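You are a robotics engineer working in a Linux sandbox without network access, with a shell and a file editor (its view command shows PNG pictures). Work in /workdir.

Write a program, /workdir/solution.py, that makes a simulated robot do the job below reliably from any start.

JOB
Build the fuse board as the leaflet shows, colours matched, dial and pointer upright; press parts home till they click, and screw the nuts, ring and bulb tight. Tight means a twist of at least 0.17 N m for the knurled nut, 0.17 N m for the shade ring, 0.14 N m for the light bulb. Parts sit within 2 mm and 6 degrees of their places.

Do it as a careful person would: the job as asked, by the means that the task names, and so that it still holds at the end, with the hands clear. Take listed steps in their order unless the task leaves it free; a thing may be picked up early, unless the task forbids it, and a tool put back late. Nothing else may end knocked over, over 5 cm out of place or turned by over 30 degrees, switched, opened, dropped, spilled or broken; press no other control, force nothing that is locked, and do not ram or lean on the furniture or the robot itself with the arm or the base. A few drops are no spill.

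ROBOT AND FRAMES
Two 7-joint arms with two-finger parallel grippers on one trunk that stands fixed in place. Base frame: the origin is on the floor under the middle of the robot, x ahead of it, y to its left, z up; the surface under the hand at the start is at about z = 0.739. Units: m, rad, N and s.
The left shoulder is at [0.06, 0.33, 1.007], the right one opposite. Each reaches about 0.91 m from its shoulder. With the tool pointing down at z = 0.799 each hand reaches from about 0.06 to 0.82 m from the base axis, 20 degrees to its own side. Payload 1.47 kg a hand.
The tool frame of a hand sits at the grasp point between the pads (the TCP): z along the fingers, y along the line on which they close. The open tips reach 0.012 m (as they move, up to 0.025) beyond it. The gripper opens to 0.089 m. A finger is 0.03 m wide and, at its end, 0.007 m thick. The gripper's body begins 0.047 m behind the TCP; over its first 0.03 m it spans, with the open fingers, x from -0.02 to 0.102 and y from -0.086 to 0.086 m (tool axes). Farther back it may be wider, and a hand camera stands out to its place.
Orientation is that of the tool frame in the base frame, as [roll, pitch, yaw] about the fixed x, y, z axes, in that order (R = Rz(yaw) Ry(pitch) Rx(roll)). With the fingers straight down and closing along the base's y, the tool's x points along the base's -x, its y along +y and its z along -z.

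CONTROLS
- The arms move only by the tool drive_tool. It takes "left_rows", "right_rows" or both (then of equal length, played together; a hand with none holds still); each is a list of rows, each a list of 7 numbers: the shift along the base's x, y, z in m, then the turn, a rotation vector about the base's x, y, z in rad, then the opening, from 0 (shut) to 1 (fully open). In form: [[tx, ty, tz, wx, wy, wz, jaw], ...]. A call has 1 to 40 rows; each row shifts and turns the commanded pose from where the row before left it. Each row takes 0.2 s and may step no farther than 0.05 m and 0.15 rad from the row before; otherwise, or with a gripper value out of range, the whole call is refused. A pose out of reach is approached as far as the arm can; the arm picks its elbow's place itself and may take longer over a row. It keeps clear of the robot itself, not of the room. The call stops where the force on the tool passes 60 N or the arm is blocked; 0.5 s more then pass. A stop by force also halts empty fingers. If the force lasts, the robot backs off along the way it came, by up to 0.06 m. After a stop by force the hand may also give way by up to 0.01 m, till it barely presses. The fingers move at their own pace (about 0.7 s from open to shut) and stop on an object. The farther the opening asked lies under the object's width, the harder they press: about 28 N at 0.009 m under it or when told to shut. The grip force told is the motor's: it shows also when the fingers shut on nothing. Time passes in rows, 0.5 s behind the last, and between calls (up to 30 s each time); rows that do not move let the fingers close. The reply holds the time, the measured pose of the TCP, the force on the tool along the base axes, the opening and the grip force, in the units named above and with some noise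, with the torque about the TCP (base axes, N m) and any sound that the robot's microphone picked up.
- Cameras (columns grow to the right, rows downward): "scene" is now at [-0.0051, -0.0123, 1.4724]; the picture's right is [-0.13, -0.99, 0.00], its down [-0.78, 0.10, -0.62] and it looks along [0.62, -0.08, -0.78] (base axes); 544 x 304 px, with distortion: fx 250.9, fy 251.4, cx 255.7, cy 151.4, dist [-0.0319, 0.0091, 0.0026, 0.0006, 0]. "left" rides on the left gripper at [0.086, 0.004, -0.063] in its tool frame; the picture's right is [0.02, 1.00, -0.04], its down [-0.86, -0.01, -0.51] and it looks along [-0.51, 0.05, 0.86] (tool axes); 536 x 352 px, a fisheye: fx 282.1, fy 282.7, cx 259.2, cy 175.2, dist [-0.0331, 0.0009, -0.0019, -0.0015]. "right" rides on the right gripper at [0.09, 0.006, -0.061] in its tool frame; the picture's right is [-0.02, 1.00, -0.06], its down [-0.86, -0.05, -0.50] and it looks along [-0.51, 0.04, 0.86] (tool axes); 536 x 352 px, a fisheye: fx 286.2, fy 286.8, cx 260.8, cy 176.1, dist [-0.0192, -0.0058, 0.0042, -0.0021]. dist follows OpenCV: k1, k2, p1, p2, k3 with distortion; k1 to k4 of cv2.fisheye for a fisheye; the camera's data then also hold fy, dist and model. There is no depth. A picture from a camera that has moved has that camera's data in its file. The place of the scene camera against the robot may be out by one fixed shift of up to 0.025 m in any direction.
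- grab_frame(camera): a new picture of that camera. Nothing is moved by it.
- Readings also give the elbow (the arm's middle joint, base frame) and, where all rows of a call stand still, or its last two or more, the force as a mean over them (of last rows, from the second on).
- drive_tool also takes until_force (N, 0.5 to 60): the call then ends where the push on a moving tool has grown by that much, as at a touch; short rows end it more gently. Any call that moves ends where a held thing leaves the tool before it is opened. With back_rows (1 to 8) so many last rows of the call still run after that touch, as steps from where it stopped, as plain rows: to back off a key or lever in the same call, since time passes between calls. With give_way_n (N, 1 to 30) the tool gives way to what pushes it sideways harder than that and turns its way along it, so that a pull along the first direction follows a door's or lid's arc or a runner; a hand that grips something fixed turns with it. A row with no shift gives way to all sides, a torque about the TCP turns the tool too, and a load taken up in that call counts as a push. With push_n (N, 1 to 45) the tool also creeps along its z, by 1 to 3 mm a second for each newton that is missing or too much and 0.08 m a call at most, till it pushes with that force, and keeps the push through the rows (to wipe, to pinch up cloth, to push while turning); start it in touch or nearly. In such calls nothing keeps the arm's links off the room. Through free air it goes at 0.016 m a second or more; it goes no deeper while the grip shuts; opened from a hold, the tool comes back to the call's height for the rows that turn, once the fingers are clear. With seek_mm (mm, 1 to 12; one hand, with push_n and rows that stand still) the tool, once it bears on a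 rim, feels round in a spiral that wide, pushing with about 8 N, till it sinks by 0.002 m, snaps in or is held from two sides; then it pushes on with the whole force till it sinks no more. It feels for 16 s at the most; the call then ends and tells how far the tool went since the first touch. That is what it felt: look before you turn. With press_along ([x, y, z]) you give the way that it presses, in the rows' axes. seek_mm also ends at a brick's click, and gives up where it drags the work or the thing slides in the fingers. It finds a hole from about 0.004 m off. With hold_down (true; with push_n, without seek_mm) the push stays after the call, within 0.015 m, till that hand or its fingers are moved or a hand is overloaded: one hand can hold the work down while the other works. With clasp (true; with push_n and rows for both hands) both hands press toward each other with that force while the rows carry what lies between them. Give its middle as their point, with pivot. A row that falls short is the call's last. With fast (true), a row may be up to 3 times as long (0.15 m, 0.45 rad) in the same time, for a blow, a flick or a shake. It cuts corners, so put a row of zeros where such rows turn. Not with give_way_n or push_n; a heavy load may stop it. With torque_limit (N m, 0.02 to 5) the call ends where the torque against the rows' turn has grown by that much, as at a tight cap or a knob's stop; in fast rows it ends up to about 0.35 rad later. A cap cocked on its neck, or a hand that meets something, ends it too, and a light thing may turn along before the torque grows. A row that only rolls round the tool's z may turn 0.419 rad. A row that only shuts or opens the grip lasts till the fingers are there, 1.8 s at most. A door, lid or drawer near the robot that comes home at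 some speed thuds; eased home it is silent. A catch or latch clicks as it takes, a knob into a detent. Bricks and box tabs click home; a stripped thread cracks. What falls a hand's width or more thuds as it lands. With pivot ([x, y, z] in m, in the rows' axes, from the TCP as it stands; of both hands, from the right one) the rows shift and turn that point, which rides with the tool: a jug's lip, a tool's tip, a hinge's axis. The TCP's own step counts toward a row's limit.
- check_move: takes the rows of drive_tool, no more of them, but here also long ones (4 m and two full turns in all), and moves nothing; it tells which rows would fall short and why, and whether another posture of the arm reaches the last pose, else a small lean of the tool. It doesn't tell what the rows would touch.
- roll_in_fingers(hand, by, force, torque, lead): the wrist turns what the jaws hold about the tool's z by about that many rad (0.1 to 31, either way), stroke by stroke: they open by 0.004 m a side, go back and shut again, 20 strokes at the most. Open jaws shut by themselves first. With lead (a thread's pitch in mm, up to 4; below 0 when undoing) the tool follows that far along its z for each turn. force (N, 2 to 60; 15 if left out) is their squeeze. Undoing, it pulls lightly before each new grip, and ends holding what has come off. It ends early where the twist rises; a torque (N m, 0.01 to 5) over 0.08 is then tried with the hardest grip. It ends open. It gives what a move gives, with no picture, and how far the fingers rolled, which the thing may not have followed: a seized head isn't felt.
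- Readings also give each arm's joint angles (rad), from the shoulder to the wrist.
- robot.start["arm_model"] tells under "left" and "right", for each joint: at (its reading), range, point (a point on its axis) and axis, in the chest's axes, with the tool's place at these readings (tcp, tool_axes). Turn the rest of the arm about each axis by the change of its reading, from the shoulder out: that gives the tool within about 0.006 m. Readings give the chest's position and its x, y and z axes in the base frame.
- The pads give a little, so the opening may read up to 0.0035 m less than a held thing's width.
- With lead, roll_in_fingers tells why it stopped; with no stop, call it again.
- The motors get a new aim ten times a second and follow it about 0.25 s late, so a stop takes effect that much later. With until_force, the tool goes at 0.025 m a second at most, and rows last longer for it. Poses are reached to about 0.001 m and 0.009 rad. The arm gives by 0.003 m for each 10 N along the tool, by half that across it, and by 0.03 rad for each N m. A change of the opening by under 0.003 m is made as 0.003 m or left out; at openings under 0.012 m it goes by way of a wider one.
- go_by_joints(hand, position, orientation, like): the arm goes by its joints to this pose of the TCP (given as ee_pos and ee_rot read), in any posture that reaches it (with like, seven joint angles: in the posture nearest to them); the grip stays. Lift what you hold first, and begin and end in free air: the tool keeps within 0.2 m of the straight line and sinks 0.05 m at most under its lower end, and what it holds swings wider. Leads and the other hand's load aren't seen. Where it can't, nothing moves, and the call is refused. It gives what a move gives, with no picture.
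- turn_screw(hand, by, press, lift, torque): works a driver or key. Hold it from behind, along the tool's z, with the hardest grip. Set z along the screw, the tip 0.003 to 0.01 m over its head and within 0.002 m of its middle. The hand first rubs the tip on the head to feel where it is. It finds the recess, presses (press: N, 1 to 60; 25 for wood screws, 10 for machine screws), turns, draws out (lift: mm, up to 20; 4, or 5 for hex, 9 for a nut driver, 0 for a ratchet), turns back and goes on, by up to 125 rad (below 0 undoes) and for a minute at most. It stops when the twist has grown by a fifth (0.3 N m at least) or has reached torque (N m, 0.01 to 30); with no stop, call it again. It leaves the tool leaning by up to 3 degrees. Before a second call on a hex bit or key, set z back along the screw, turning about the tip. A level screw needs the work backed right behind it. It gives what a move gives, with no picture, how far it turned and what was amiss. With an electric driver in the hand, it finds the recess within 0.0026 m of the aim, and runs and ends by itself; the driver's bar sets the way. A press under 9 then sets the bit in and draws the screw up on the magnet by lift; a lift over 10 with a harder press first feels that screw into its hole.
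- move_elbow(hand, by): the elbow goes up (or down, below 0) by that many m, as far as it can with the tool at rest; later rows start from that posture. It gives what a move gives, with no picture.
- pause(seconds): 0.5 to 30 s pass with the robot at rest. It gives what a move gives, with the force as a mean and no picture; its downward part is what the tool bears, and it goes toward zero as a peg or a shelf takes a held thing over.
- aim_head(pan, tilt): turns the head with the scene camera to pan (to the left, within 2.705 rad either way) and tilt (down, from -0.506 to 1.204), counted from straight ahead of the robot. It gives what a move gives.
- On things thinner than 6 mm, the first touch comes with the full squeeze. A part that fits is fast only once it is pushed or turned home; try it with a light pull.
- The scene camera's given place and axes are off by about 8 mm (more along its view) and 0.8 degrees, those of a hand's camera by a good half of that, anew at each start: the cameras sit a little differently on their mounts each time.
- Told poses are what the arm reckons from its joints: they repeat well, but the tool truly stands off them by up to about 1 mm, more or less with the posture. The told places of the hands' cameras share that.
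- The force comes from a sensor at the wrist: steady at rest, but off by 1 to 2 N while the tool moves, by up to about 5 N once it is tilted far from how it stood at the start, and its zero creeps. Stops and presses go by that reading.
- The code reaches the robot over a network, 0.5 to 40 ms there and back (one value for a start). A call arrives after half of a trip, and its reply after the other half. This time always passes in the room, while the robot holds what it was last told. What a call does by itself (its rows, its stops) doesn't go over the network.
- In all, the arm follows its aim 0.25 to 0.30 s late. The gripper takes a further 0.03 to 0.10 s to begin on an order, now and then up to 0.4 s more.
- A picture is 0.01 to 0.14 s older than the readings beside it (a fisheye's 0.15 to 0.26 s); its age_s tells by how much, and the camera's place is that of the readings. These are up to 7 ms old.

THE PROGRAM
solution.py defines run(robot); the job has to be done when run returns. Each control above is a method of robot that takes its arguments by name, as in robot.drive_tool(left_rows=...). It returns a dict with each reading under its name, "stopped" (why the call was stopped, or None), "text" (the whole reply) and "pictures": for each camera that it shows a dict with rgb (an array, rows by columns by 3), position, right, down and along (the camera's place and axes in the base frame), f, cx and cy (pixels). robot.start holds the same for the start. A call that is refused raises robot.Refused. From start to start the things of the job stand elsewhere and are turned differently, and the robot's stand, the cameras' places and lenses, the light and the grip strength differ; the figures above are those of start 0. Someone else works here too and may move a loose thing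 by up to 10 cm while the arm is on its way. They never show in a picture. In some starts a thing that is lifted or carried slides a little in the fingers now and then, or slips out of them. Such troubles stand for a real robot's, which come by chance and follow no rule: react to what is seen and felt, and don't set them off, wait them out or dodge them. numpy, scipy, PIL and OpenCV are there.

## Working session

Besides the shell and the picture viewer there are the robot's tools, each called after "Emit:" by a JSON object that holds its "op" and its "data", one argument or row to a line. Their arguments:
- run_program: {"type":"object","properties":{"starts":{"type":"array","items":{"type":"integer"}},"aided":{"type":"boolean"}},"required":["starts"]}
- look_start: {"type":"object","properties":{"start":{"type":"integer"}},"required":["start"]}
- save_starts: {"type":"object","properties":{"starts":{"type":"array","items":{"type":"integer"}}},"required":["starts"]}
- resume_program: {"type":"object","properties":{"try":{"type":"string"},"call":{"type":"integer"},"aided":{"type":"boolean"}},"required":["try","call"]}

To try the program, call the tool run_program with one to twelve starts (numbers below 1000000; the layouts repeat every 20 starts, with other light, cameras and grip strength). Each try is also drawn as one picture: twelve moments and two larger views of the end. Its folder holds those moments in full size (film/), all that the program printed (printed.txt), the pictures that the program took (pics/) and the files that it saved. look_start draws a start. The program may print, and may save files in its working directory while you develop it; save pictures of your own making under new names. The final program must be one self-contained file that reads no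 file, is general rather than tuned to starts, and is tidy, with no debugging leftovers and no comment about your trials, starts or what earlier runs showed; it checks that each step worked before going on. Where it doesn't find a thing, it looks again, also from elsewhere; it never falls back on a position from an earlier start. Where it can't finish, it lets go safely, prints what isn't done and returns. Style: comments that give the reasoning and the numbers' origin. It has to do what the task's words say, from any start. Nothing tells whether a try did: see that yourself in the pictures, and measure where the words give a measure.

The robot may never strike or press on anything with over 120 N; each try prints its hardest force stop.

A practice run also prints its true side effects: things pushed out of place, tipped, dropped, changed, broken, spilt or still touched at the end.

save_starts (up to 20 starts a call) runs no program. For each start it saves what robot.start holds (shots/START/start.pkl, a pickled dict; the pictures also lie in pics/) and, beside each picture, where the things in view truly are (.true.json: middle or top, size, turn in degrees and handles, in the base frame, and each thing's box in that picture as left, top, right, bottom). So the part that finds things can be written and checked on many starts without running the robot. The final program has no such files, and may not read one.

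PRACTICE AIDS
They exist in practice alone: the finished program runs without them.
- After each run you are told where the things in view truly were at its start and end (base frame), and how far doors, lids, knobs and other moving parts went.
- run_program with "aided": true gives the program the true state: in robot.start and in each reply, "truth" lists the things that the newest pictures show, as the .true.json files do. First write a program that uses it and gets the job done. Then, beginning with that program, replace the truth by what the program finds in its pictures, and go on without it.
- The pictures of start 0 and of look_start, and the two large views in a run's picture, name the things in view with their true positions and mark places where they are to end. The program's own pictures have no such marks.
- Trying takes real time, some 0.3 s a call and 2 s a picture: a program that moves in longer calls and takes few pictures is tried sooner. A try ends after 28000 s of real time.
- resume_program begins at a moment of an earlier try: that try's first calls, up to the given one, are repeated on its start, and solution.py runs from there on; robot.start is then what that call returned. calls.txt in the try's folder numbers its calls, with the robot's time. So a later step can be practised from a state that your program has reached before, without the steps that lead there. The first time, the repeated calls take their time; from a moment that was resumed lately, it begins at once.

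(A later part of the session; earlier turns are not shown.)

```bash
cd /workdir && cat src/f_arm.py src/k_errand.py
```

```text
# ---------------------------------------------------------------------------------------------
# Moving one arm.

TOUCH = 4       # N; the force reads up to 2 N off while the tool moves
SLACK = 0.012   # the open fingers stand so much wider than the part
STROKE = 0.022  # what a 30 mm pad has to spare


def raised(T, height):
    return pose(height * Z) @ T


def tool_down(yaw, lean=0.0):
    """The tool pointing down with its camera towards yaw, its fingers leaning to that side."""
    return turn(yaw * Z) @ turn(np.pi * X) @ turn(lean * Y)


class Ear:
    """A part snaps as it goes home, and pops if it comes out again."""

    def __init__(self):
        self.clicks = 0         # beyond those of the finished parts; below 0, one of them is loose
        self.popped_at = None

    def hear(self, reply, tool):
        heard = ' '.join(line for line in reply['text'].splitlines() if line.startswith('heard'))
        self.clicks += heard.count('snap') - heard.count('pop')
        if 'pop' in heard:
            self.popped_at = tool


class Arm:
    def __init__(self, robot, side, bench, ear):
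        self.robot, self.side, self.bench, self.ear, self.other = robot, side, bench, ear, None
        # The left elbow has to lean away from the wall.
        self.swivels = (0.3, 0.7, 1.1) if side == 'left' else (0.0,)
        self.jaw, self.camera_error = 1.0, np.eye(4)
        self.read(robot.start)
        self.parked = self.joints
        self.camera = inverse(self.tool) @ self.view(robot.start).told

    def read(self, reply):
        def value(name):
            return np.array(reply[f'{self.side}_{name}'])

        self.tool = pose(value('ee_pos'), Rotation.from_euler('xyz', value('ee_rot')).as_matrix())
        self.joints, self.gap = value('joint angles'), value('finger_gap')
        self.force, self.torque, self.stopped = value('ft_force'), value('torque'), reply.get('stopped')

    def ask(self, control, **arguments):
        try:
            reply = getattr(self.robot, control)(**arguments)
        except self.robot.Refused as refusal:
            say('REFUSED', self.side, arguments, self.joints)  # DEV
            raise Trouble(f'{control} was refused ({refusal})') from None
        self.ear.hear(reply, self.tool)
        return reply

    def call(self, control, **arguments):
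        reply = self.ask(control, **arguments)
        self.read(reply)
        log_call(self, reply, control, arguments)  # DEV

    def view(self, reply):
        return View(reply['pictures'][self.side], self.side, self.tool, self.gap, self.camera_error)

    def look(self):
        # A picture is up to 0.26 s old, so the arm has to stand first.
        self.drive()
        reply = self.ask('grab_frame', camera=self.side)
        log_picture(self, reply)  # DEV
        return self.view(reply)

    def drive(self, shift=(0, 0, 0), spin=(0, 0, 0), gap=None, step=0.03, rows=1, **options):
        """A straight move in equal rows."""
        if gap is not None:
            self.jaw = float(np.clip(gap / FULL_GAP, 0, 1))
        rows = int(max(rows, np.ceil(np.linalg.norm(shift) / step), np.ceil(np.linalg.norm(spin) / 0.1)))
        rows = min(rows, 40)
        row = [*map(float, np.r_[shift, spin] / rows), self.jaw]
        self.call('drive_tool', **{self.side + '_rows': [row] * rows}, **options)

    def open(self):
        if self.jaw < 1:
            self.drive(gap=FULL_GAP)

    def move(self, goal, **options):
        self.drive(goal[:3, 3] - self.tool[:3, 3], turn_of(goal @ inverse(self.tool)), **options)

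    def reach(self, goal, **options):
        """Moves to a pose, and takes out the millimetre by which a move falls short."""
        for _ in range(3):
            self.move(goal, **options)
            if self.stopped or distance(self.tool, goal) < 0.3 * MM:
                break
        if self.stopped or distance(self.tool, goal) > 3 * MM:
            raise Trouble('the hand was held up')

    def feel_to(self, goal, slowly=0.008):
        """Goes down to a pose, the last stretch slowly; a touch ends it. Tells the way left."""
        for short, step in ((slowly, 0.005), (0, 0.002)):
            if self.tool[2, 3] > goal[2, 3] + short + 0.3 * MM:
                self.move(raised(goal, short), step=step, until_force=TOUCH)
                if self.stopped:
                    break
        return self.tool[2, 3] - goal[2, 3]

    def rise_to(self, height):
        for _ in range(2):
            if self.tool[2, 3] < height - 3 * MM:
                self.drive((height - self.tool[2, 3]) * Z, step=0.02)

    def press(self, force, enough, seek=False):
        """From a touch, bears down with a growing force till enough() holds; then eases off.

        The arm gives by 0.5 mm for each newton, and outwards by half of that. So each step aims
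        towards the shoulder, and yields to the side force, which would else shove the board away.
        With seek, the tool then slides round in a widening spiral, to find a hole close by.
        """
        zero, aim = self.force, self.tool[:3, 3].copy()
        slant = 0.45 * unit((SHOULDER[self.side] - aim) * (1, 1, 0)) - Z

        def shifts():
            for _ in range(20):
                load = self.force - zero
                if load[2] > force - 1:
                    break
                # The robot gives up a move that lags its aim by 4 cm, so far out the rest is one shove.
                if np.linalg.norm(lag := aim - self.tool[:3, 3]) > 0.03:
                    yield lag * min(0.8, force / max(1, load[2]) - 1)
                    break
                yield (min(6, 0.6 * (force - load[2]) + 0.5) * slant + 0.5 * load * (1, 1, 0)) * MM
            if seek:
                spiral = np.tile(circle(6), (3, 1)) * np.linspace(1.3, 4, 18)[:, None] * MM
                yield from np.diff(spiral, axis=0, prepend=0, append=0)

        for shift in shifts():
            aim += shift
            self.drive(shift, rows=1 + (np.linalg.norm(shift) < 0.008))
            if self.stopped or enough():
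                break
        for _ in range(8):
            load = self.force - zero
            if load[2] < 2 and np.linalg.norm(load) < 4:
                break
            self.drive((-0.55 * max(0, load[2]) * slant + 0.4 * load * (1, 1, 0)) * MM, step=0.01)

    def stroke(self, count, force):
        """Turns the round part between the open fingers clockwise, each pad stroking it in turn.

        It takes count strokes and a few more, till they drag. It ends centred on the part, as felt.
        """
        self.drive(rows=4)
        zero, middle = self.force, self.tool
        across, sides = middle[:3, 1], {1: SLACK / 2, -1: -SLACK / 2}
        along = cross(Z, across)

        def go(side, aside):
            self.move(nudged(middle, side * STROKE / 2 * along + aside * across), step=0.004)

        go(-1, 0)
        for number in range(count + 6):
            side = (-1) ** number
            go(-side, sides[side] - side * 2 * MM)
            # The arm only follows in steps of a millimetre.
            for _ in range(8):
                if side * (zero - self.force) @ across > force:
                    break
                self.drive(side * 1.05 * MM * across)
            else:
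                break
            self.drive(side * STROKE * along, step=0.004)
            sides[side] = (self.tool - middle)[:3, 3] @ across
            say('stroke', number, 'at %.1f N %.1f drag %.1f' % (sides[side] / MM, side * (zero - self.force) @ across, side * (zero - self.force) @ along))  # DEV
            drag = side * (zero - self.force) @ along
            self.drive(-side * 4 * MM * across)
            if (number >= count and drag > force + 1) or self.ear.clicks < 0:
                break
        centre = nudged(middle, np.mean(list(sides.values())) * across)
        for _ in range(8):
            self.move(centre)
            if abs((self.tool - centre)[:3, 3] @ across) < 0.2 * MM:
                break

    def twist(self, torque, width, axis):
        """Grips the part between the fingers gently and turns it on by degrees. Tells whether it bore the twist."""
        self.drive(gap=width + 4 * MM, rows=4)
        zero, twists = self.torque[2], [0.0]
        self.drive(gap=width + 0.3 * MM)
        self.drive(gap=0)
        # A single reading is 0.02 N m off at times, so it takes two in a row.
        while len(twists) < (60 if max(twists) > 0.06 else 12) and min(twists[-2:]) < torque and self.ear.clicks >= 0:
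            angle = 0.03 if twists[-1] < 0.6 * torque else 0.012 if twists[-1] < torque + 0.05 else 0
            self.drive(spin=-angle * Z, pivot=((axis - self.tool[:3, 3]) * (1, 1, 0)).tolist())
            twists.append(self.torque[2] - zero)
        self.drive(gap=width + SLACK)
        say('twists', np.round(twists[1:], 2))  # DEV
        return min(twists[-2:]) >= torque

    def postures(self, tools, rise=0.0):
        """Joint angles for each pose raised by rise, from where the arm can go straight down to it.

        They are NaN where there are none that keep the links clear. The other arm counts as parked.
        """
        joints = np.full((len(tools), 7), np.nan)
        for bend, swivel in itertools.product((1, -1), self.swivels):
            wanted, below = np.flatnonzero(np.isnan(joints[:, 0])), None
            for height in sorted({0, rise}):
                found = joint_angles(self.side, raised(tools[wanted], height), swivel, bend)
                # With a nearly straight wrist, a short move of the tool would whirl the forearm.
                good = np.abs(found[:, 5]) > 0.2
                if below is not None:
                    good &= np.abs(found - below).max(1) < 0.7
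                good[good] = self.bench.arm_room(self, found[good], self.other.parked) > 0
                wanted, below = wanted[good], found[good]
            joints[wanted] = below
        return joints

    def rooms(self, joints, load):
        """What the links, the gripper and the load have to spare on their way, for each posture."""
        tools, bench = link_frames(self.side, joints)[2], self.bench
        points = carried(tools, np.vstack([finger_points(self.gap)[:20], *load]))
        return (bench.arm_room(self, joints, self.other.joints), bench.hand_room(tools, self.gap, 1) - 0.012,
                bench.headroom(points, 1).min(1) - 0.012,
                points[..., 2].min(1) - bench.top - 0.06)       # a part may have been moved unseen

    def way_is_clear(self, start, end, load):
        joints = np.linspace(start, end, 3 + int(np.abs(end - start).max() / 0.06))
        tools = link_frames(self.side, joints)[2]
        # An end that is already tight may be left, or reached, without coming any closer.
        free = all(room.min() > min(0, room[0], room[-1]) - 2 * MM for room in self.rooms(joints, load))
        path = tools[:, :3, 3]
        line = np.linspace(path[0], path[-1], 20)
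        astray = np.linalg.norm(path[:, None] - line, axis=2).min(1).max()
        return free and astray < 0.18 and path[:, 2].min() > line[:, 2].min() - 0.04

    def routes(self, joints, load):
        """Clear ways to a posture, as lists of way points: the fewest and the lowest first."""
        start, goal = self.joints, link_frames(self.side, joints)[2][0]
        if self.way_is_clear(start, joints, load):
            yield []
        halfway = link_frames(self.side, (start + joints) / 2)[2][0]
        ready = pose(SHOULDER[self.side] * (1, 0.5, 1) + (0.36, 0, 0.03))
        tools = [nudged(T, lift * Z + back * unit(SHOULDER[self.side] - T[:3, 3]))
                 for lift, back in ((0.03, 0), (0.06, 0), (0.1, 0.02), (0.17, 0.08))
                 for T in (halfway, self.tool, goal)]
        ways = self.postures(np.array(tools + [ready @ tool_down(yaw) for yaw in (0, -1.6, 1.6)]))
        ways = np.vstack([(start + joints) / 2, ways[~np.isnan(ways[:, 0])]])
        # Close to the wall the elbow needs a detour too; postures picked by chance provide it.
        for count in (0, 150, 600):
            tries = np.vstack([ways, np.linspace(start, joints, count) + CHANCE.normal(0, 0.4, (count, 7))])
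            tries = tries[within_limits(tries * JOINT_SIGN[self.side]) & (np.min(self.rooms(tries, load), 0) > 0)]
            detours = np.linalg.norm(tries - start, axis=1) + np.linalg.norm(tries - joints, axis=1)
            tries = tries[np.argsort(link_frames(self.side, tries)[2][:, 2, 3] + 0.05 * detours)]
            firsts = [q for q in tries if self.way_is_clear(start, q, load)]
            yield from ([q] for q in firsts if self.way_is_clear(q, joints, load))
            lasts = [q for q in tries if self.way_is_clear(q, joints, load)]
            pairs = sorted(itertools.product(firsts, lasts), key=lambda pair: np.linalg.norm(pair[0] - pair[1]))
            yield from (pair for pair in pairs[:300] if self.way_is_clear(*pair, load))

    def swing_to(self, joints):
        """Goes straight by the joints. What the robot refuses as a whole, it mostly takes in short pieces."""
        def accepted(q):
            T = link_frames(self.side, q)[2][0]
            try:
                self.call('go_by_joints', hand=self.side, position=T[:3, 3].tolist(), like=q.tolist(),
                          orientation=Rotation.from_matrix(T[:3, :3]).as_euler('xyz').tolist())
            except Trouble:
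                return False
            if self.stopped:
                raise Trouble('the way was cut short')
            return True

        if not accepted(joints):
            pieces = np.linspace(self.joints, joints, 2 + int(np.abs(joints - self.joints).max() / 0.35))[1:]
            if not [accepted(q) for q in pieces][-1] and np.abs(joints - self.joints).max() < 0.45:
                self.reach(link_frames(self.side, joints)[2][0], until_force=3 * TOUCH)
        if np.abs(joints - self.joints).max() >= 0.45:
            raise Trouble('the arm did not get there')

    def travel(self, joints, load=()):
        """Goes to a posture on a clear way. load: points of a held part, in the tool's frame."""
        start = self.joints
        for stops in itertools.islice(self.routes(joints, load), 3):
            with contextlib.suppress(Trouble):
                for q in [*stops, joints]:
                    self.swing_to(q)
                    if len(load) and self.gap < 5 * MM:
                        break
                else:
                    return
            if self.joints is not start:
                raise Trouble('the way was cut short')
        raise Trouble('there is no clear way')

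    def go_to_best(self, tools, costs):
        """Goes to the cheapest of these poses that it can, counting the joints' way as a cost."""
        joints = self.postures(tools)
        costs = costs + 0.04 * np.abs(joints - self.joints).max(1)
        costs[np.isnan(costs) | (self.bench.hand_room(tools, FULL_GAP, 1) < 0.02)] = np.inf
        for i in np.argsort(costs)[:min(6, np.isfinite(costs).sum())]:
            with contextlib.suppress(Trouble):
                return self.travel(joints[i])
        raise Trouble('no pose within reach')

    def park(self):
        """Draws the hand back before its own shoulder, out of the other's way."""
        side = np.sign(SHOULDER[self.side][1])
        places = [(0.3, side * y, 1.08) for y in (0.48, 0.42, 0.36, 0.3, 0.24)]
        if np.linalg.norm(self.tool[:3, 3] - places, axis=1).min() > 0.01:
            self.go_to_best(np.array([pose(at) @ tool_down(0) for at in places]), np.arange(5.0))
        self.parked = self.joints

    def look_at(self, point, span, jitter=0.0):
        """A picture of a point, from as steeply above and as near to span away as the arm can."""
        tools, costs = [], []
        outward = np.arctan2(*(point - SHOULDER[self.side])[1::-1])
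        for slant, yaw in [(0, 0), *itertools.product((0.2, 0.4, 0.6, 0.8), (-0.5, 0, 0.5))]:
            sight = pose(point) @ tool_down(outward + yaw, slant)
            for roll, farther in itertools.product(np.arange(-3, 5) * np.pi / 4, (0, 0.04, 0.08, 0.13)):
                # The picture's up is the tool's x.
                tools.append(sight @ pose(-(span + farther) * Z) @ turn((roll + np.pi / 2) * Z))
                costs.append(slant ** 2 + 3 * farther + 0.02 * abs(roll))
        stale = [distance(T, self.tool @ self.camera) < 0.06 for T in tools]
        self.go_to_best(np.array(tools) @ inverse(self.camera), costs + jitter * (CHANCE.random(len(costs)) + stale))
        return self.look()


# ---------------------------------------------------------------------------------------------
# One move of one part.

CHAMFER = 2.2 * MM      # a part that is deeper than this has found its seat


class Gone(Trouble):
    """The part is to be looked for: near the place where it has got to, or else near where it was missed."""

    def __init__(self, why, part, place=None):
        super().__init__(why)
        self.part, self.place = part, place


class Errand:
    """patience widens what passes for a sound hold, once that has been refused a few times."""

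    def __init__(self, scene, part, move, patience=1.0):
        self.scene, self.part, self.move, self.patience = scene, part, move, patience
        self.arm, self.shape, self.held = move.arm, part.kind.shape, move.held

    def holds(self):
        return self.arm.jaw == 0 and self.arm.gap > 5 * MM

    def check_hold(self):
        if self.arm.stopped:
            self.arm.drive(rows=3)      # emptied fingers take a moment to shut
        if not self.holds():
            raise Gone('it slipped out of the fingers', self.part, self.last_held_at)
        self.last_held_at = (self.arm.tool @ self.held)[:3, 3]

    def in_hand(self, view, before):
        """The held part's seeming pose in the tool's frame, and how far off before that is (pixels).

        One camera can't tell where along its line of sight the part is, so this only serves to
        notice a slide, not to make up for it.
        """
        x, y, z = view.tool[:3, :3].T
        freedom = np.array([np.r_[x, 0, 0, 0], np.r_[y, 0, 0, 0], np.r_[z, 0, 0, 0], np.r_[0, 0, 0, y]])
        before = view.tool @ before
        fits = [fit(self.shape, before, [view], freedom, (3, 3, 2, 2))]
        fits += [fit(self.shape, nudged(before, slide * (x + z)), [view], freedom, (9, 6, 4, 3, 2))
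                 for slide in (0, 3 * MM, -3 * MM, 6 * MM)]
        merits = [view.agreement(self.shape, T) + 0.15 * (T is fits[0]) for T in fits]
        best = fits[np.argmax(merits)]
        shift = view.project(apply(best, self.shape.outer)) - view.project(apply(before, self.shape.outer))
        say('in hand', np.round(merits, 2), 'px %.1f' % np.linalg.norm(shift, axis=1).mean(), check(view, self.part.kind, view.tool @ self.held))  # DEV
        return inverse(view.tool) @ best, np.linalg.norm(shift, axis=1).mean() if max(merits) > 0.35 else 12

    def grip(self):
        arm, move = self.arm, self.move
        if arm.feel_to(move.pick, 0.02) > 3 * MM:
            raise Trouble('the fingers met something')
        if arm.stopped:
            arm.drive(1.5 * MM * Z)
        self.held = pose(apply(inverse(arm.tool), move.pick[:3, 3]) * (1, 0, 1)) @ move.held
        self.last_held_at = arm.tool[:3, 3]
        arm.drive(gap=0)
        if not self.holds():
            raise Gone('the fingers shut on nothing', self.part)
        if abs(arm.gap - move.width) > (2 if move.final else 4) * MM * self.patience:
            arm.drive(gap=move.opening)
            raise Trouble('the grip is askew')

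    def is_caught(self, free):
        """Tries the held part with a light pull; free is the upward force on the hand in the air."""
        for _ in range(5):
            self.arm.drive(1.5 * MM * Z, rows=2)
            if self.arm.force[2] < free - 2:
                self.arm.drive(-1.5 * MM * Z)
                return True
        return False

    def take(self):
        arm, move, part = self.arm, self.move, self.part
        free = arm.force[2]
        self.grip()
        if move.final:
            self.seen, off = self.in_hand(arm.look(), self.held)
            if off > 8 * self.patience:
                arm.drive(gap=move.opening)
                raise Trouble('it is not held as planned')
        if part.seated and self.is_caught(free):
            part.stays = True
            arm.drive(gap=move.opening)
            raise Trouble('it is caught in its seat')
        self.scene.bench.vacate([(self.shape, part.pose)])
        arm.drive(RISE * Z, step=0.02)
        self.check_hold()

    def carry(self, drop):
        joints = self.arm.postures(drop[None], RISE)[0]
        try:
            if np.isnan(joints[0]):
                raise Trouble('its place is out of reach')
            self.arm.travel(joints, apply(self.held, self.shape.outer[::3]))
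        finally:
            self.check_hold()

    def set_down(self, drop):
        """Lowers the part onto the bench, or back to where it was taken, till it rests."""
        arm, part, back = self.arm, self.part, drop is self.move.pick
        self.carry(drop)
        left = arm.feel_to(raised(drop, -4 * MM), 0.012)
        say('set down at %.1f' % (left / MM - 4))  # DEV
        self.check_hold()
        if left > 0.016 and not back:
            arm.rise_to(drop[2, 3] + RISE)
            self.scene.bench.block([(self.shape, drop @ self.move.held)], left)
            raise Trouble('something is in the way')
        arm.drive(gap=arm.gap + SLACK)
        arm.rise_to(drop[2, 3] + RISE)
        if not back:
            part.rest_at(drop @ self.move.held)
            part.rest_at(raised(part.pose, self.scene.bench.top - part.ground))

    def work_in(self, home, seat):
        """Lowers the part into its seat. Tells whether it is in, and how far above home."""
        arm, goal, rim = self.arm, raised(home, seat.let_go), seat.entry - seat.let_go
        left = arm.feel_to(goal, rim + 0.004)
        for _ in range(4):
            start = arm.tool[2, 3]
            if left < (3 * MM if seat.let_go else rim - 4 * MM) or not self.holds():
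                break
            # On a chamfer a push is enough; on the flat it has to feel its way.
            arm.press(6, lambda: arm.tool[2, 3] < start - 1.5 * MM, seek=left > rim - CHAMFER)
            before, left = left, arm.feel_to(goal, rim)
            say('worked from %.1f to %.1f' % (before / MM, left / MM))  # DEV
            if left > before - MM:
                break
        return left < rim - CHAMFER, seat.let_go + left

    def thread_on(self, home):
        """Starts the nut on its stud with a short turn. It hardly sinks by that, so a pull has to tell."""
        arm, above = self.arm, self.arm.tool
        for aside in np.vstack([0 * X, 1.8 * MM * circle(6)[[0, 2, 4, 1, 3, 5]]]):
            arm.reach(nudged(raised(home, (above - home)[2, 3]), aside))
            free, left = arm.force[2], arm.feel_to(nudged(home, aside), 0.012)
            arm.drive(-2 * MM * Z, -0.5 * Z, pivot=(arm.tool[:3, :3] @ self.held[:3, 3]).tolist())
            caught = self.is_caught(free)
            say('thread', aside / MM, 'left %.1f' % (left / MM), caught)  # DEV
            if caught or not self.holds():
                break
        return caught, left

    def insert(self, seat):
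        """Sets the part into its seat and lets go of it."""
        arm, scene, part = self.arm, self.scene, self.part
        self.carry(self.move.drop)
        view, place = arm.look(), inverse(scene.board) @ self.move.drop @ self.move.held
        self.check_hold()
        if self.in_hand(view, self.seen)[1] > 3 * self.patience:
            raise Trouble('it has slid in the fingers')
        if not scene.follow_board(view, [(self.shape, arm.tool @ self.held)]):
            scene.board_lost = True
            raise Trouble('the board has been moved')
        place = scene.board @ place
        home = place @ inverse(self.held)
        arm.reach(raised(home, seat.entry + 0.012))
        is_in, left = self.thread_on(home) if part.kind.name == NUT else self.work_in(home, seat)
        say('insert left %.1f of %.1f' % (left / MM, seat.entry / MM))  # DEV
        self.check_hold()
        if not is_in:
            arm.rise_to(home[2, 3] + RISE)
            raise Trouble('it did not go in')
        arm.drive(gap=self.move.width + SLACK / 2)
        part.rest_at(raised(place, min(left, THREAD) if seat.let_go else left), place[2, 3] + seat.floor)
```

```bash
cd /workdir && cat src/i_plan.py && sed -n 120,276p src/b_shapes.py
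```

```text
# ---------------------------------------------------------------------------------------------
# The leaflet's steps, and how to bring a part to its seat.

# In the drawings' millimetres. places: on the panel. home: height of the part's underside over the
# panel. entry: how far above home it meets the rim or the pegs. floor: how far above its underside
# the fingers must keep. top: its height. rim: how far from its middle a hollow part has its wall.
# A screwed part has a pitch, and the twist (N m) that the job asks. Ring and bulb are let go some
# way above home: met by a stiff hand, their thread jerks the holder out of its clips.
Step = collections.namedtuple('Step', 'name places home entry floor top rim clicks pitch twist let_go',
                              defaults=(0, True, 0, 0, 0))
STEPS = (Step(BUSH, BUSHES_AT, -11.5, 11.5, 11.5, 21.4),
         Step(LAMP, [(x, LAMP_Y) for x in WAYS], -21, 21, 21, 38.8),
         Step(KNOB, [KNOB_AT], 0, 11.5, 0, 22),
         Step(METER, [METER_AT], -20, 20, 20, 33.2),
         Step(BASE, [(x, FUSE_Y) for x in WAYS], 0, 10, 0, 28.2, rim=13),
         Step(CARRIER, [(x, FUSE_Y) for x in WAYS], 12.2, 16, 16, 40),
         Step(BLOCK, [NEUTRAL_AT], 0, 29, 0, 18, clicks=False),
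         Step(LINK, [NEUTRAL_AT], 18, 11, 0, 11.8, clicks=False),
         Step(NUT, STUDS_AT, 20.6, 8.4, 9, 17.7, clicks=False, pitch=1.75, twist=0.17),
         Step(HOLDER, [HOLDER_AT], -9, 9, 9, 47, rim=14.5),
         Step(RING, [HOLDER_AT], 9, 29, 1, 17.3, rim=19, clicks=False, pitch=3, twist=0.17, let_go=12),
         Step(BULB, [HOLDER_AT], 19, 19, 19, 71.6, clicks=False, pitch=3.6, twist=0.14, let_go=12))

RISE = 0.08                 # the tool comes down from, and leaves to, this height
SPINS = hinge(2, np.arange(24) * 15 * DEG)

# The arm takes the part at the tool pose pick, with this opening, and lets it go at drop. held is
# the part's pose in the tool's frame; final tells whether it goes to its seat.
Move = collections.namedtuple('Move', 'cost arm pick drop held width opening final')
NO_MOVE = Move(np.inf, *[None] * 7)


class Part:
    def __init__(self, kind, tints, T):
        self.kind, self.tints = kind, tints
        self.rest_at(T)

    def rest_at(self, T, ground=None):
        """With a ground, the part sits in a seat without being fast; else it lies on a flat."""
        self.pose, self.seated = T, ground is not None
        self.stays = self.seated        # else it is to be taken up
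        self.ground = ground if self.seated else apply(T, self.kind.shape.outer)[:, 2].min()

    @property
    def spot(self):
        return np.r_[apply(self.pose, self.kind.shape.middle)[:2], self.ground]


class Stage:
    """Poses of a part that differ only in place and heading, and what each costs from there on.

    The fingers keep above ground, and open by slack. The tool leans by max_lean at most, at
    lean_cost for each rad^2, and by max_roll sideways. A part that is brought here may be let go
    from as high as fall. The camera had best be near the focus.
    """

    def __init__(self, poses, ground, costs=0.0, max_lean=62 * DEG, lean_cost=0.8, max_roll=15 * DEG,
                 slack=SLACK, fall=0.0, focus=None):
        self.poses, self.ground, self.costs = poses, ground, costs + np.zeros(len(poses))
        self.max_lean, self.lean_cost, self.max_roll = max_lean, lean_cost, max_roll
        self.slack, self.fall, self.focus = slack, fall, focus


class Planner:
    """Works back from the seat: upright on the bench, before that on its side, before that as it lies.

    A part is set down on the way if it has to be turned up, handed to the other arm or held anew.
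    Costs count in such extra moves; jitter blurs them, so that a retry goes another way.
    """

    def __init__(self, arms, bench, kind, jitter=0.0):
        self.arms, self.bench, self.kind = arms, bench, kind
        self.twins = SPINS if kind.symmetry == ROUND or kind.name == METER else SPINS[::24 // kind.symmetry]
        self.whim = jitter * np.random.default_rng(int(100 * jitter)).normal(size=(3, 4)) * (0.2, 0.2, 0.2, 1)

    def grips(self, pinch, start, end):
        """For each lean, the best grip that suits both stages, its cost, and the fall that it needs."""
        good, costs = np.ones(len(pinch.tools), bool), pinch.costs
        points = np.vstack([finger_points(pinch.width + SLACK), BODY_POINTS])
        margins = np.where(np.arange(-len(points), 0) < -len(BODY_POINTS), 1.8 * MM, 14 * MM)
        for stage, allowed in ((start, 0), (end, end.fall)):
            up, falls = stage.poses[0][2] @ pinch.tools, np.zeros(len(good))
            lean = np.arccos(-up[:, 2].clip(-1, 1))
            good &= (lean < stage.max_lean) & (np.abs(up[:, 1]) < np.sin(stage.max_roll))
            falls[good] = (stage.ground + margins - up[good, :3] @ points.T - up[good, 3:]).max(1).clip(0)
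            good &= falls <= allowed
            costs = costs + stage.lean_cost * lean ** 2 + 2 * np.abs(up[:, 1]) + 200 * falls
        order = np.flatnonzero(good)[np.argsort(costs[good])]
        chosen = order[np.unique(pinch.leans[order], return_index=True)[1]]
        return pinch.tools[chosen], costs[chosen], falls[chosen]

    def efforts(self, arm, stage, grips, width, falls=0.0):
        """What it costs the arm to have each grip (rows) on each of the stage's poses (columns)."""
        tools = stage.poses @ grips[:, None]
        tools[..., 2, 3] += np.reshape(falls, (-1, 1))
        tools = tools.reshape(-1, 4, 4)
        costs, opening = np.tile(stage.costs, len(grips)), min(FULL_GAP, width + stage.slack)
        flange = tools[:, :3, 3] - WRIST_TO_TCP[2] * tools[:, :3, 2]
        free = np.isfinite(costs) & (np.linalg.norm(flange - SHOULDER[arm.side], axis=1) < 0.725)
        free[free] = self.bench.hand_room(tools[free], opening) > 0.5 * MM
        tools, costs[~free] = tools[free], np.inf
        joints = arm.postures(tools, RISE)
        # Better a roomy place, a bent elbow, a wrist bent forwards, and a short way.
        costs[free] += (0.25 * (self.bench.hand_room(tools, opening, 1) < 0)
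                        + 2 * (1.1 - joints[:, 3]).clip(0) ** 2 + (np.abs(joints[:, 6]) - 2.5).clip(0)
                        + 0.5 * (0.6 - joints[:, 5]).clip(0, 0.6) + 0.7 * (joints[:, 5] < 0)
                        + 0.04 * np.abs(joints - arm.joints).max(1) + np.abs((tools[:, :3] * self.whim).sum((1, 2))))
        if stage.focus is not None:
            costs[free] += 1.5 * np.linalg.norm(((tools @ arm.camera)[:, :3, 3] - stage.focus)[:, :2], axis=1)
        return np.nan_to_num(costs, nan=np.inf, posinf=np.inf).reshape(len(grips), -1)

    def moves(self, start, end, paired=False):
        """The cheapest move from each of one stage's poses to the next stage; if paired, to the same number."""
        best = [NO_MOVE] * len(start.poses)
        for pinch in self.kind.pinches:
            grips, costs, falls = self.grips(pinch, start, end)
            for arm in self.arms if len(grips) and pinch.width < FULL_GAP - 4 * MM else ():
                taking = self.efforts(arm, start, grips, pinch.width) + costs[:, None]
                usable = np.flatnonzero(np.isfinite(taking).any(1))
                usable = usable[np.argsort(taking[usable].min(1))[:16]]
                if not len(usable):
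                    continue
                leaving = self.efforts(arm, end, grips[usable], pinch.width, falls[usable])
                ends = np.arange(len(start.poses))[None] % len(end.poses) if paired else leaving.argmin(1)[:, None]
                totals = taking[usable] + np.take_along_axis(leaving, ends, 1)
                for i, k in enumerate(totals.argmin(0)):
                    if totals[k, i] < best[i].cost:
                        grip, goal = grips[usable[k]], end.poses[np.broadcast_to(ends, totals.shape)[k, i]]
                        best[i] = Move(totals[k, i], arm, start.poses[i] @ grip, raised(goal @ grip, falls[usable[k]]),
                                       inverse(grip), pinch.width, min(FULL_GAP, pinch.width + start.slack),
                                       end.focus is not None)
        return best

    def on_bench(self, rest, **limits):
        spots = np.array([pose(at) for at in self.bench.free_spots(self.kind.shape.radius)])
        spins = SPINS if self.kind.name == METER else SPINS[::2]
        return Stage((spots[:, None] @ spins @ rest).reshape(-1, 4, 4), self.bench.top, **limits)

    def take(self, part, end, best=NO_MOVE):
        """The cheapest move of the part to a stage, if it beats the best so far."""
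        poses = pose(part.spot) @ SPINS @ pose(-part.spot) @ part.pose
        period = 24 // len(self.twins) if abs(part.pose[2, 2]) > 0.98 else 24
        askew = np.abs((np.arange(24) + period // 2) % period - period // 2) * 15
        square = np.where(askew == 0, 0, np.inf)
        starts = [Stage(poses, part.ground, square), Stage(poses, part.ground, square + 0.7, slack=SLACK / 2)]
        if end.focus is None and not part.seated:
            # Wide open fingers can also take a part askew: it turns as they close. That extends the reach.
            starts.append(Stage(poses, part.ground, np.where(askew <= 45, 1 + askew / 30, np.inf), slack=0.055))
        for start in starts:
            if best.cost > start.costs.min() + end.costs.min():
                best = min(best, *self.moves(start, end, self.dial_matters(end)), key=lambda move: move.cost)
        return best

    def dial_matters(self, end):
        """The voltmeter can be taken from any side, but has to arrive with its dial upright."""
        return self.kind.name == METER and end.focus is not None

    def in_seat(self, seat, board):
        # Nuts are turned as they are held. The bulb can't stand on the bench, so it is set into
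        # the holder with the tool leaning.
        leaning = {BULB: (85 * DEG, 0.3), NUT: (3 * DEG, 0)}.get(self.kind.name, (35 * DEG, 4))
        home = board @ seat.pose
        return Stage(home @ self.twins, home[2, 3] + seat.floor, 0, *leaning, slack=SLACK / 2, focus=board[:3, 3])

    def suits(self, stage):
        return any(move.arm for move in self.moves(stage, stage))

    def next_move(self, part, stage):
        kind, upright = self.kind, part.pose[2, 2] > 0.98
        best = self.take(part, stage) if not part.seated and (upright or kind.name == BULB) else NO_MOVE
        rests = kind.rests[1:2] if kind.name == BULB else kind.rests[:1] if upright else kind.rests[:2]
        if not upright and all(part.pose[2, :3] @ rest[2, :3] < 0.99 for rest in rests):
            rests = rests + [kind.resting(part.pose)]
        for rest in rests:
            if best.cost < stage.costs.min() + (1.5 if upright else 2.2):
                break
            later, stage = stage, self.on_bench(rest, fall=0.007)
            stage.costs = 1 + np.array([move.cost for move in self.moves(stage, later, self.dial_matters(later))])
            best = self.take(part, stage, best)
        if not (best.arm or upright):
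            return self.topple(part)
        if best.arm and kind.name == METER and upright:
            return best._replace(held=inverse(best.pick) @ part.pose)
        return best

    def topple(self, part):
        """What can't be turned up neatly is tilted that way as far as the hand can, and let go low."""
        axis = unit(cross(part.pose[:3, 2] + 0.05 * part.pose[:3, 0], Z))
        if self.kind.symmetry == HALF_TURN:
            axis = part.pose[:3, 1] * np.copysign(1, axis @ part.pose[:3, 1])
        for angle in (100, 80, 55):
            rest = self.kind.resting(turn(axis * angle * DEG) @ part.pose)
            if (move := self.take(part, self.on_bench(rest, max_roll=58 * DEG, fall=0.025))).arm:
                break
        return move
        """Adds the pieces of another scaled shape, which sits at T."""
        for name, vectors in (('edges', (3, 6, 9)), ('skin', (3,))):
            samples = getattr(other, name).copy()
            samples[:, :3], samples[:, -1] = apply(T, samples[:, :3]), samples[:, -1] + len(self.corners)
            for i in vectors:
                samples[:, i:i + 3] = samples[:, i:i + 3] @ T[:3, :3].T
            setattr(self, name, np.vstack([getattr(self, name), samples]))
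        normals = other.hulls[:, :3] @ T[:3, :3].T
        self.first_plane = np.r_[self.first_plane, other.first_plane + len(self.hulls)]
        self.hulls = np.vstack([self.hulls, np.c_[normals, other.hulls[:, 3] + normals @ T[:3, 3]]])
        self.corners += [apply(T, corners) for corners in other.corners]

    def hides(self, points, eye, piece=None):
        """Which points have a piece, other than their own, between them and the eye."""
        normals, offsets = self.hulls[:, :3].astype('f4'), self.hulls[:, 3].astype('f4') - 0.25 * MM
        here = normals @ points.T.astype('f4') - offsets[:, None]
        slope = (normals @ eye.astype('f4') - offsets)[:, None] - here + 1e-12
        meet = -here / slope
        enter = np.maximum.reduceat(np.where(slope < 0, meet, 0), self.first_plane)
        leave = np.minimum.reduceat(np.where(slope > 0, meet, 1), self.first_plane)
        hit = enter < leave
        if piece is not None:
            hit[piece.astype(int), np.arange(len(points))] = False
        return hit.any(0)

    def edges_seen(self, eye):
        """Points on, and strokes along, the outlines and painted edges that the eye sees."""
        e = self.edges
        sight = eye - e[:, :3]
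        d1, d2 = dot(sight, e[:, 6:9]), dot(sight, e[:, 9:12])
        keep = (d1 * d2 < 0) | ((d1 > 0) & (e[:, 14] > 0))
        e, d1, d2 = e[keep], np.abs(d1[keep, None]), np.abs(d2[keep, None])
        points = e[:, :3] + e[:, 12:13] * unit(e[:, 6:9] * d2 + e[:, 9:12] * d1)
        free = ~self.hides(points, eye, e[:, 15])
        return points[free], e[free, 3:6] * e[free, 13:14]

    def skin_seen(self, eye):
        """Points, apparent areas and paints of the skin that the eye sees."""
        facing = dot(unit(eye - self.skin[:, :3]), self.skin[:, 3:6])
        s, facing = self.skin[facing > 0.2], facing[facing > 0.2]
        free = ~self.hides(s[:, :3], eye, s[:, 8])
        return s[free, :3], s[free, 6] * facing[free], s[free, 7].astype(int)


# Places on the board's panel.
BOARD_SIZE, PANEL_TOP = (330, 220), 40
WAYS = (-55, 0, 55)
LAMP_Y, PATCH_Y, FUSE_Y = 68, 37, -18
METER_AT, KNOB_AT, HOLDER_AT, NEUTRAL_AT = (-118, 55), (-118, -40), (120, 62), (120, -44)
BUSHES_AT = ((-28, -86), (28, -86))
STUDS_AT = ((120, -12), (120, -76))


def draw_board():
    def peg(at, r, top, paint):
        s.turned([(r, PANEL_TOP), (r, top - 1.5), (r - 1, top)], paint, at)

    s = Shape(4).box(*BOARD_SIZE, PANEL_TOP - 4.5, PANEL_TOP, PANEL)
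    holes = [(METER_AT, 23), (HOLDER_AT, 17.5), *[(at, 9.7) for at in BUSHES_AT]]
    for at, r in holes + [((x, LAMP_Y), 10.9) for x in WAYS]:
        s.hole((*at, PANEL_TOP), r, weight=0)
    s.step = 2.5
    for x in WAYS:
        s.label((x, PATCH_Y, PANEL_TOP), (28, 12, 0), Z, TINT)
    for x, y in itertools.product(WAYS, (-22, 22)):
        peg((x, FUSE_Y + y), 2.4, 50, BRASS)
    for at in STUDS_AT:
        peg(at, 2.85, 69, BRASS)
    peg(KNOB_AT, 3, 51.5, STEEL)
    s.step = 12
    return s.box(*BOARD_SIZE, 0, PANEL_TOP - 4.5, ANY)


def draw_bush():
    s = Shape().turned([(8.4, 0), (9.4, 1), (9.4, 11)], BLACK)
    return s.turned([(13.3, 11.5), (13.3, 20), (12, 21.4)], BLACK).hole((0, 0, 21.4), 6.2, weight=0)


def draw_lamp():
    s = Shape().turned([(9.5, 0), (10.5, 1.3), (10.5, 21)], BLACK)
    s.turned([(14.5, 21), (14.5, 25.5)], BLACK)
    return s.turned([(13, 25.5), (12.9, 32.5), (11.9, 35.8), (9.6, 37.6)], TINT, marks=[0])


def draw_knob():
    s = Shape().turned([(17, 0), (17, 3.3), (15.2, 5)], BLACK)
    s.box(11, 34, 5, 22, BLACK, 1.6, y=2)
    return s.label((0, 10, 22), (3, 15.5, 0), Z, WHITE)


def draw_meter():
    s = Shape().turned([(21.2, 0), (22.5, 1.3), (22.5, 20)], BLACK)
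    s.turned([(27, 20), (27, 32), (25.8, 33.2)], BLACK).hole((0, 0, 33.2), 23.3, paint=WHITE)
    return s.label((0, -13, 33.2), (23, 9, 0), Z, BLACK)


def draw_base():
    s = Shape().box(32, 78, 0, 28.2, WHITE, 2.3)
    s.label((0, 0, 28.2), (19.6, 59.6, 0), Z, ANY)
    for side in (-1, 1):
        s.label((0, 34.2 * side, 28.2), (24, 5.8, 0), Z, TINT)
        s.label((0, 39 * side, 18), (24, 0, 12), side * Y, TINT)
        s.label((16 * side, 0, 18), (0, 25, 12), side * X, TINT)
    return s


def draw_carrier():
    s = Shape().box(18, 57, 0, 16, WHITE, 0.6)
    for side in (-1, 1):
        s.label((0, 28.5 * side, 8), (11, 0, 12.5), side * Y, BRASS)
    s.box(26, 63, 16, 21, WHITE, 1).box(18.4, 50, 21, 39, WHITE, 2.6)
    return s.label((0, 0, 39), (10, 35, 0), Z, TINT)


def draw_block():
    s = Shape().box(26, 88, 0, 18, WHITE, 1)
    for y in (-32, 32):
        s.hole((0, y, 18), 3.3).hole((0, y, 0), 3.3, -1)
    return s


def draw_link():
    s = Shape()
    for side in (-1, 1):
        s.box(16, 32, 0, 2.6, BRASS, y=26 * side)
        s.hole((0, 32 * side, 2.6), 3.3).hole((0, 32 * side, 0), 3.3, -1)
        s.box(16, 2, 0, 10, BRASS, y=9 * side)
    return s.box(16, 20, 10, 11.8, BRASS)


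def draw_nut():
    s = Shape(2).turned([(7.9, 0), (7.9, 4)], BRASS).hole((0, 0, 0), 3.1, -1)
    return s.turned([(12.2, 4), (12.3, 16.8), (11.7, 17.7)], BRASS).hole((0, 0, 17.7), 3.1)


def draw_holder():
    s = Shape().turned([(17, 0), (17, 9)], WHITE).turned([(27, 9), (27, 17.2), (26.3, 18)], WHITE)
    return s.turned([(16.1, 18), (16, 47)], WHITE).hole((0, 0, 47), 13.7)


def draw_ring():
    return Shape(2).turned([(21.2, 0), (21.3, 15.6)], BROWN).bore(16.7, 15.6, BROWN)


def draw_bulb():
    globe = [(22.6 * np.cos(a), 51 + 22.6 * np.sin(a)) for a in np.arange(-20, 90, 14) * DEG]
    s = Shape().turned([(9.2, 0), (12.7, 2.4), (12.7, 19)], STEEL)
    return s.turned([(13, 19), (14.3, 25)], WHITE).turned([(14.3, 25), *globe], WHITE)


def draw_stand():
    return Shape().box(52, 52, 0, 19, TIMBER, 1.5).hole((0, 0, 19), 13.5, paint=BLACK)


def draw_studs():
    profile = [(2.85, 0), (2.85, 27.5)]
    return Shape(2).turned(profile, BRASS, (0, -32)).turned(profile, BRASS, (0, 32))
```

```bash
cd /workdir && diff -r src dev/src_040 && echo same; cat dev/ed.py; cat dev/lg.sh; grep -n "fuse base" runs/040_start38/printed.txt | head -60
```

```text
same
def sub(f,*pairs):
    f='/workdir/'+f; s=open(f).read()
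    for a,b in zip(pairs[::2],pairs[1::2]):
        assert s.count(a)==1,(s.count(a),a)
        s=s.replace(a,b)
    open(f,'w').write(s)
def between(f,a,b,new):
    f='/workdir/'+f; s=open(f).read(); assert s.count(a)==1,(s.count(a),a); i=s.index(a); j=s.index(b,i+1) if b else len(s)
    open(f,'w').write(s[:i]+new+s[j:])
# lg.sh run_start : the sayings only
grep -v '^$' /workdir/runs/$1/printed.txt | grep -vE '^ *[0-9]+\.[0-9] [lr] |picture [0-9]' | sed 's/^ *//' | cut -c1-210
55:    found fuse base [0.4941 0.2656 0.7379] 0.79 tilt 0
56:    found fuse base [0.4485 0.1423 0.7379] 0.79 tilt 0
57:    found fuse base [0.8933 0.2883 0.7379] 0.77 tilt 0
538:    ===== fuse base
545:    confirm fuse base 0.86 [0.95 0.81 0.98] rivals [('0.86', 0), ('0.84', 179), ('0.61', 90)] moved [0.4 0.1] TRUE-est(tool) [-0.6  0.5 -0.1] tilt 0 yaw -166.0/-166
550:fuse base: the fingers met something; trying again
553:    ===== fuse base
558:    confirm fuse base 0.87 [0.96 0.82 0.98] rivals [('0.87', 0), ('0.83', 179), ('0.57', 90)] moved [-0.1  0. ] TRUE-est(tool) [-0.5  0.5  0. ] tilt 0 yaw -166.0/-166
563:fuse base: the fingers met something; trying again
566:    ===== fuse base
571:    confirm fuse base 0.87 [0.94 0.82 0.99] rivals [('0.86', 0), ('0.84', 179), ('0.52', 90)] moved [-0.2  0. ] TRUE-est(tool) [-0.3  0.5  0.2] tilt 0 yaw -166.0/-166
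578:fuse base: the grip is askew; trying again
581:    ===== fuse base
586:    confirm fuse base 0.87 [0.95 0.82 0.99] rivals [('0.87', 0), ('0.85', 179), ('0.58', 90)] moved [-0.1 -0.1] TRUE-est(tool) [-0.3  0.3  0.2] tilt 0 yaw -166.0/-166
593:fuse base: the grip is askew; trying again
640:    found fuse base [0.8937 0.2891 0.7379] 0.83 tilt 0
643:    found fuse base [0.4942 0.2656 0.7379] 0.78 tilt 0
644:    found fuse base [0.4484 0.1415 0.7379] 0.75 tilt 0
650:    ===== fuse base
655:    confirm fuse base 0.79 [0.81 0.84 0.92] rivals [('0.69', 179), ('0.61', 0), ('0.50', 90)] moved [-0.8  0.4] TRUE-est(tool) [-0.8  0.7  0.3] tilt 0 yaw 162.0/-18
695:    PRESS fuse base lean 0 touch 1.3 end -0.0 0
697:    fastened fuse base red
699:    ===== fuse base
705:    confirm fuse base 0.86 [0.92 0.81 1.  ] rivals [('0.82', 0), ('0.73', 179), ('0.63', 90)] moved [-0.5  0.2] TRUE-est(tool) [-0.2 -0.3  0.3] tilt 0 yaw -80.0/-80
746:    PRESS fuse base lean 0 touch 1.7 end 0.4 0
748:    fastened fuse base yellow
750:    ===== fuse base
757:    confirm fuse base 0.83 [0.94 0.74 0.99] rivals [('0.83', 0), ('0.68', 90), ('0.62', 179)] moved [ 0.6 -0.1] TRUE-est(tool) [ 0.4 -0.1  0.1] tilt 0 yaw -166.0/-166
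764:fuse base: the grip is askew; trying again
768:    ===== fuse base
773:    confirm fuse base 0.83 [0.93 0.74 1.  ] rivals [('0.82', 0), ('0.64', 179), ('0.57', 90)] moved [0.1 0.4] TRUE-est(tool) [ 0.6  0.5 -0.1] tilt 0 yaw -165.0/-165
780:fuse base: the grip is askew; trying again
783:    ===== fuse base
788:    confirm fuse base 0.82 [0.94 0.73 1.  ] rivals [('0.82', 0), ('0.68', 90), ('0.65', 179)] moved [0.8 0.3] TRUE-est(tool) [ 1.2  0.  -0.5] tilt 0 yaw -165.0/-165
795:fuse base: the grip is askew; trying again
798:    ===== fuse base
803:    confirm fuse base 0.82 [0.94 0.73 1.  ] rivals [('0.83', 0), ('0.64', 179), ('0.56', 90)] moved [-0.2 -0.2] TRUE-est(tool) [ 0.9 -0.7 -0.3] tilt 0 yaw -165.0/-165
810:fuse base: the grip is askew; trying again
859:    found fuse base [0.8952 0.2883 0.7379] 0.79 tilt 0
867:    ===== fuse base
873:    confirm fuse base 0.84 [0.93 0.78 0.99] rivals [('0.87', 0), ('0.83', 179), ('0.63', 90)] moved [0.1 0.4] TRUE-est(tool) [-0.7 -1.2 -0.1] tilt 0 yaw -165.0/-165
881:fuse base: the grip is askew; trying again
884:    ===== fuse base
889:    confirm fuse base 0.84 [0.93 0.78 0.99] rivals [('0.84', 0), ('0.83', 179), ('0.52', 90)] moved [-0.5 -0. ] TRUE-est(tool) [-0.1 -0.4  0.3] tilt 0 yaw -165.0/-165
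896:fuse base: the grip is askew; trying again
899:    ===== fuse base
904:    confirm fuse base 0.88 [0.95 0.83 0.99] rivals [('0.88', 0), ('0.86', 179), ('0.63', 90)] moved [ 0.1 -0.3] TRUE-est(tool) [-0.   0.4  0.4] tilt 0 yaw -165.0/-165
920:    ===== fuse base
925:    confirm fuse base 0.33 [0.51 0.25 0.84] rivals [('0.88', 0), ('0.76', 179), ('0.61', 90)] moved [1.5 0.9] TRUE-est(tool) [-0.   0.1  0.3] tilt 0 yaw 60.0/-120
964:    PRESS fuse base lean 0 touch 1.6 end 0.4 0
966:    fastened fuse base blue
1903:    END red-marked fuse base [-55.3 -17.6  53.8] yaw -180.0 tilt 0
1906:    END blue-marked fuse base [ -0.1 -18.   53.8] yaw -180.0 tilt 0
1909:    END yellow-marked fuse base [ 55.2 -17.4  53.8] yaw -180.0 tilt 0
```

```bash
cd /workdir && grep -n -E "twists|SCREW|board moved|board found|SHIFT|trying again|=====" runs/040_start53/printed.txt | awk '/knurled nut/{f=1} f' | cut -c1-330 | head -70
```

```text
1110:    ===== knurled nut
1131:    ===== knurled nut
1151:    board moved [ 0. -0.] -0.06 agree 0.76
1170:    SCREW went 1.9 None
1186:    twists [ 0.02  0.    0.01  0.01  0.   -0.01  0.01  0.01  0.01  0.01  0.01]
1188:    SCREW went 2.4 the twist at the wrist rose to the torque asked for
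1235:    twists [0.26 0.22 0.22 0.19 0.23 0.2  0.21 0.19 0.2  0.16 0.2  0.15 0.2  0.18 0.15 0.15 0.17 0.18 0.17 0.13 0.13 0.11 0.1  0.1  0.06 0.   0.06 0.11 0.16 0.19 0.16 0.22 0.21 0.27 0.23 0.26 0.21 0.2  0.22
1241:    board moved [-0.1  0.3] 0.05 agree 0.75
1254:    ===== knurled nut
1275:    board moved [-0.2 -0.8] -0.14 agree 0.77
1291:    SCREW went 1.9 None
1307:    twists [ 0.01  0.01  0.01 -0.01  0.01  0.02  0.    0.02  0.01  0.01 -0.01]
1309:    SCREW went 1.5 None
1373:    twists [ 0.01  0.02  0.02  0.01  0.03  0.03  0.03  0.    0.01  0.08  0.11  0.14  0.15  0.11  0.09  0.06  0.09  0.08  0.06  0.05  0.09  0.04  0.04 -0.01  0.03  0.08  0.    0.05  0.07  0.06  0.04  0.    0.04
1376:    SCREW went 1.0 the twist at the wrist rose to the torque asked for
1391:    twists [0.22 0.23 0.18 0.25 0.21 0.29 0.09 0.22 0.24 0.25]
1396:    board moved [21.8 24.8] -14.0 agree 0.25
1404:    board found again [0.4379 0.1473]
1423:    board moved [-3.7  6.7] 0.43 agree 0.17
1428:knurled nut: it is not in its seat; trying again
1430:    ===== knurled nut
1440:    board moved [-3.4  5.5] 0.41 agree 0.17
1445:knurled nut: it was not where it had been; trying again
1447:    ===== knurled nut
1476:    board moved [3.  5.6] 0.13 agree 0.17
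1518:    board found again [0.4366 0.1469]
1524:knurled nut: it had to be pushed into the open; trying again
1526:    ===== knurled nut
1536:    ===== knurled nut
1593:    board found again [0.4058 0.1765]
1599:knurled nut: it was not where it had been; trying again
1640:    board found again [0.406  0.1764]
1645:    ===== knurled nut
1651:    board moved [0.3 0.2] -0.02 agree 0.73
1668:    SCREW went 0.0 the twist at the wrist rose to the torque asked for
1732:    twists [ 0.3   0.21  0.17  0.24  0.11  0.15  0.12  0.18  0.02  0.16  0.16  0.11  0.1   0.1   0.09  0.06  0.06  0.    0.02  0.08  0.15  0.14  0.2   0.22  0.22  0.25  0.22  0.28  0.13  0.21  0.16  0.23  0.17
1738:    board moved [-0.1 -0.1] 0.1 agree 0.74
1754:    SCREW went -0.1 the twist at the wrist rose to the torque asked for
1761:    twists [0.25 0.25]
1766:    board moved [-0.4  0.5] 0.07 agree 0.70
1778:    ===== lamp holder
1798:    board moved [0.6 0. ] -0.02 agree 0.76
1811:    board moved [ 0.1 -0.1] 0.03 agree 0.75
1826:    ===== shade ring
1846:    board moved [-1.3  0. ] -0.14 agree 0.68
1858:    board moved [ 0.5 -0.1] -0.11 agree 0.68
1950:    twists [0.01 0.02 0.   0.01 0.03 0.02 0.01 0.04 0.03 0.04 0.01]
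1955:    board moved [-0.5 -0.3] -0.02 agree 0.73
2050:    twists [0.05 0.07 0.08 0.09 0.12 0.11 0.12 0.13 0.18 0.16 0.16 0.18 0.17 0.17 0.2  0.19 0.19 0.19 0.2  0.19 0.2  0.19 0.17 0.31 0.31]
2055:    board moved [0.2 0.3] -0.02 agree 0.73
2066:    ===== light bulb
2087:    ===== light bulb
2108:    board moved [ 0.4 -0.1] 0.05 agree 0.82
2122:    board moved [0.1 0.1] 0.01 agree 0.78
2240:    twists [0.09 0.12 0.12 0.11 0.12 0.12 0.12 0.12 0.13 0.13 0.13 0.12 0.13 0.12 0.21 0.58]
2245:    board moved [-0.8 -0.1] -0.03 agree 0.76
```

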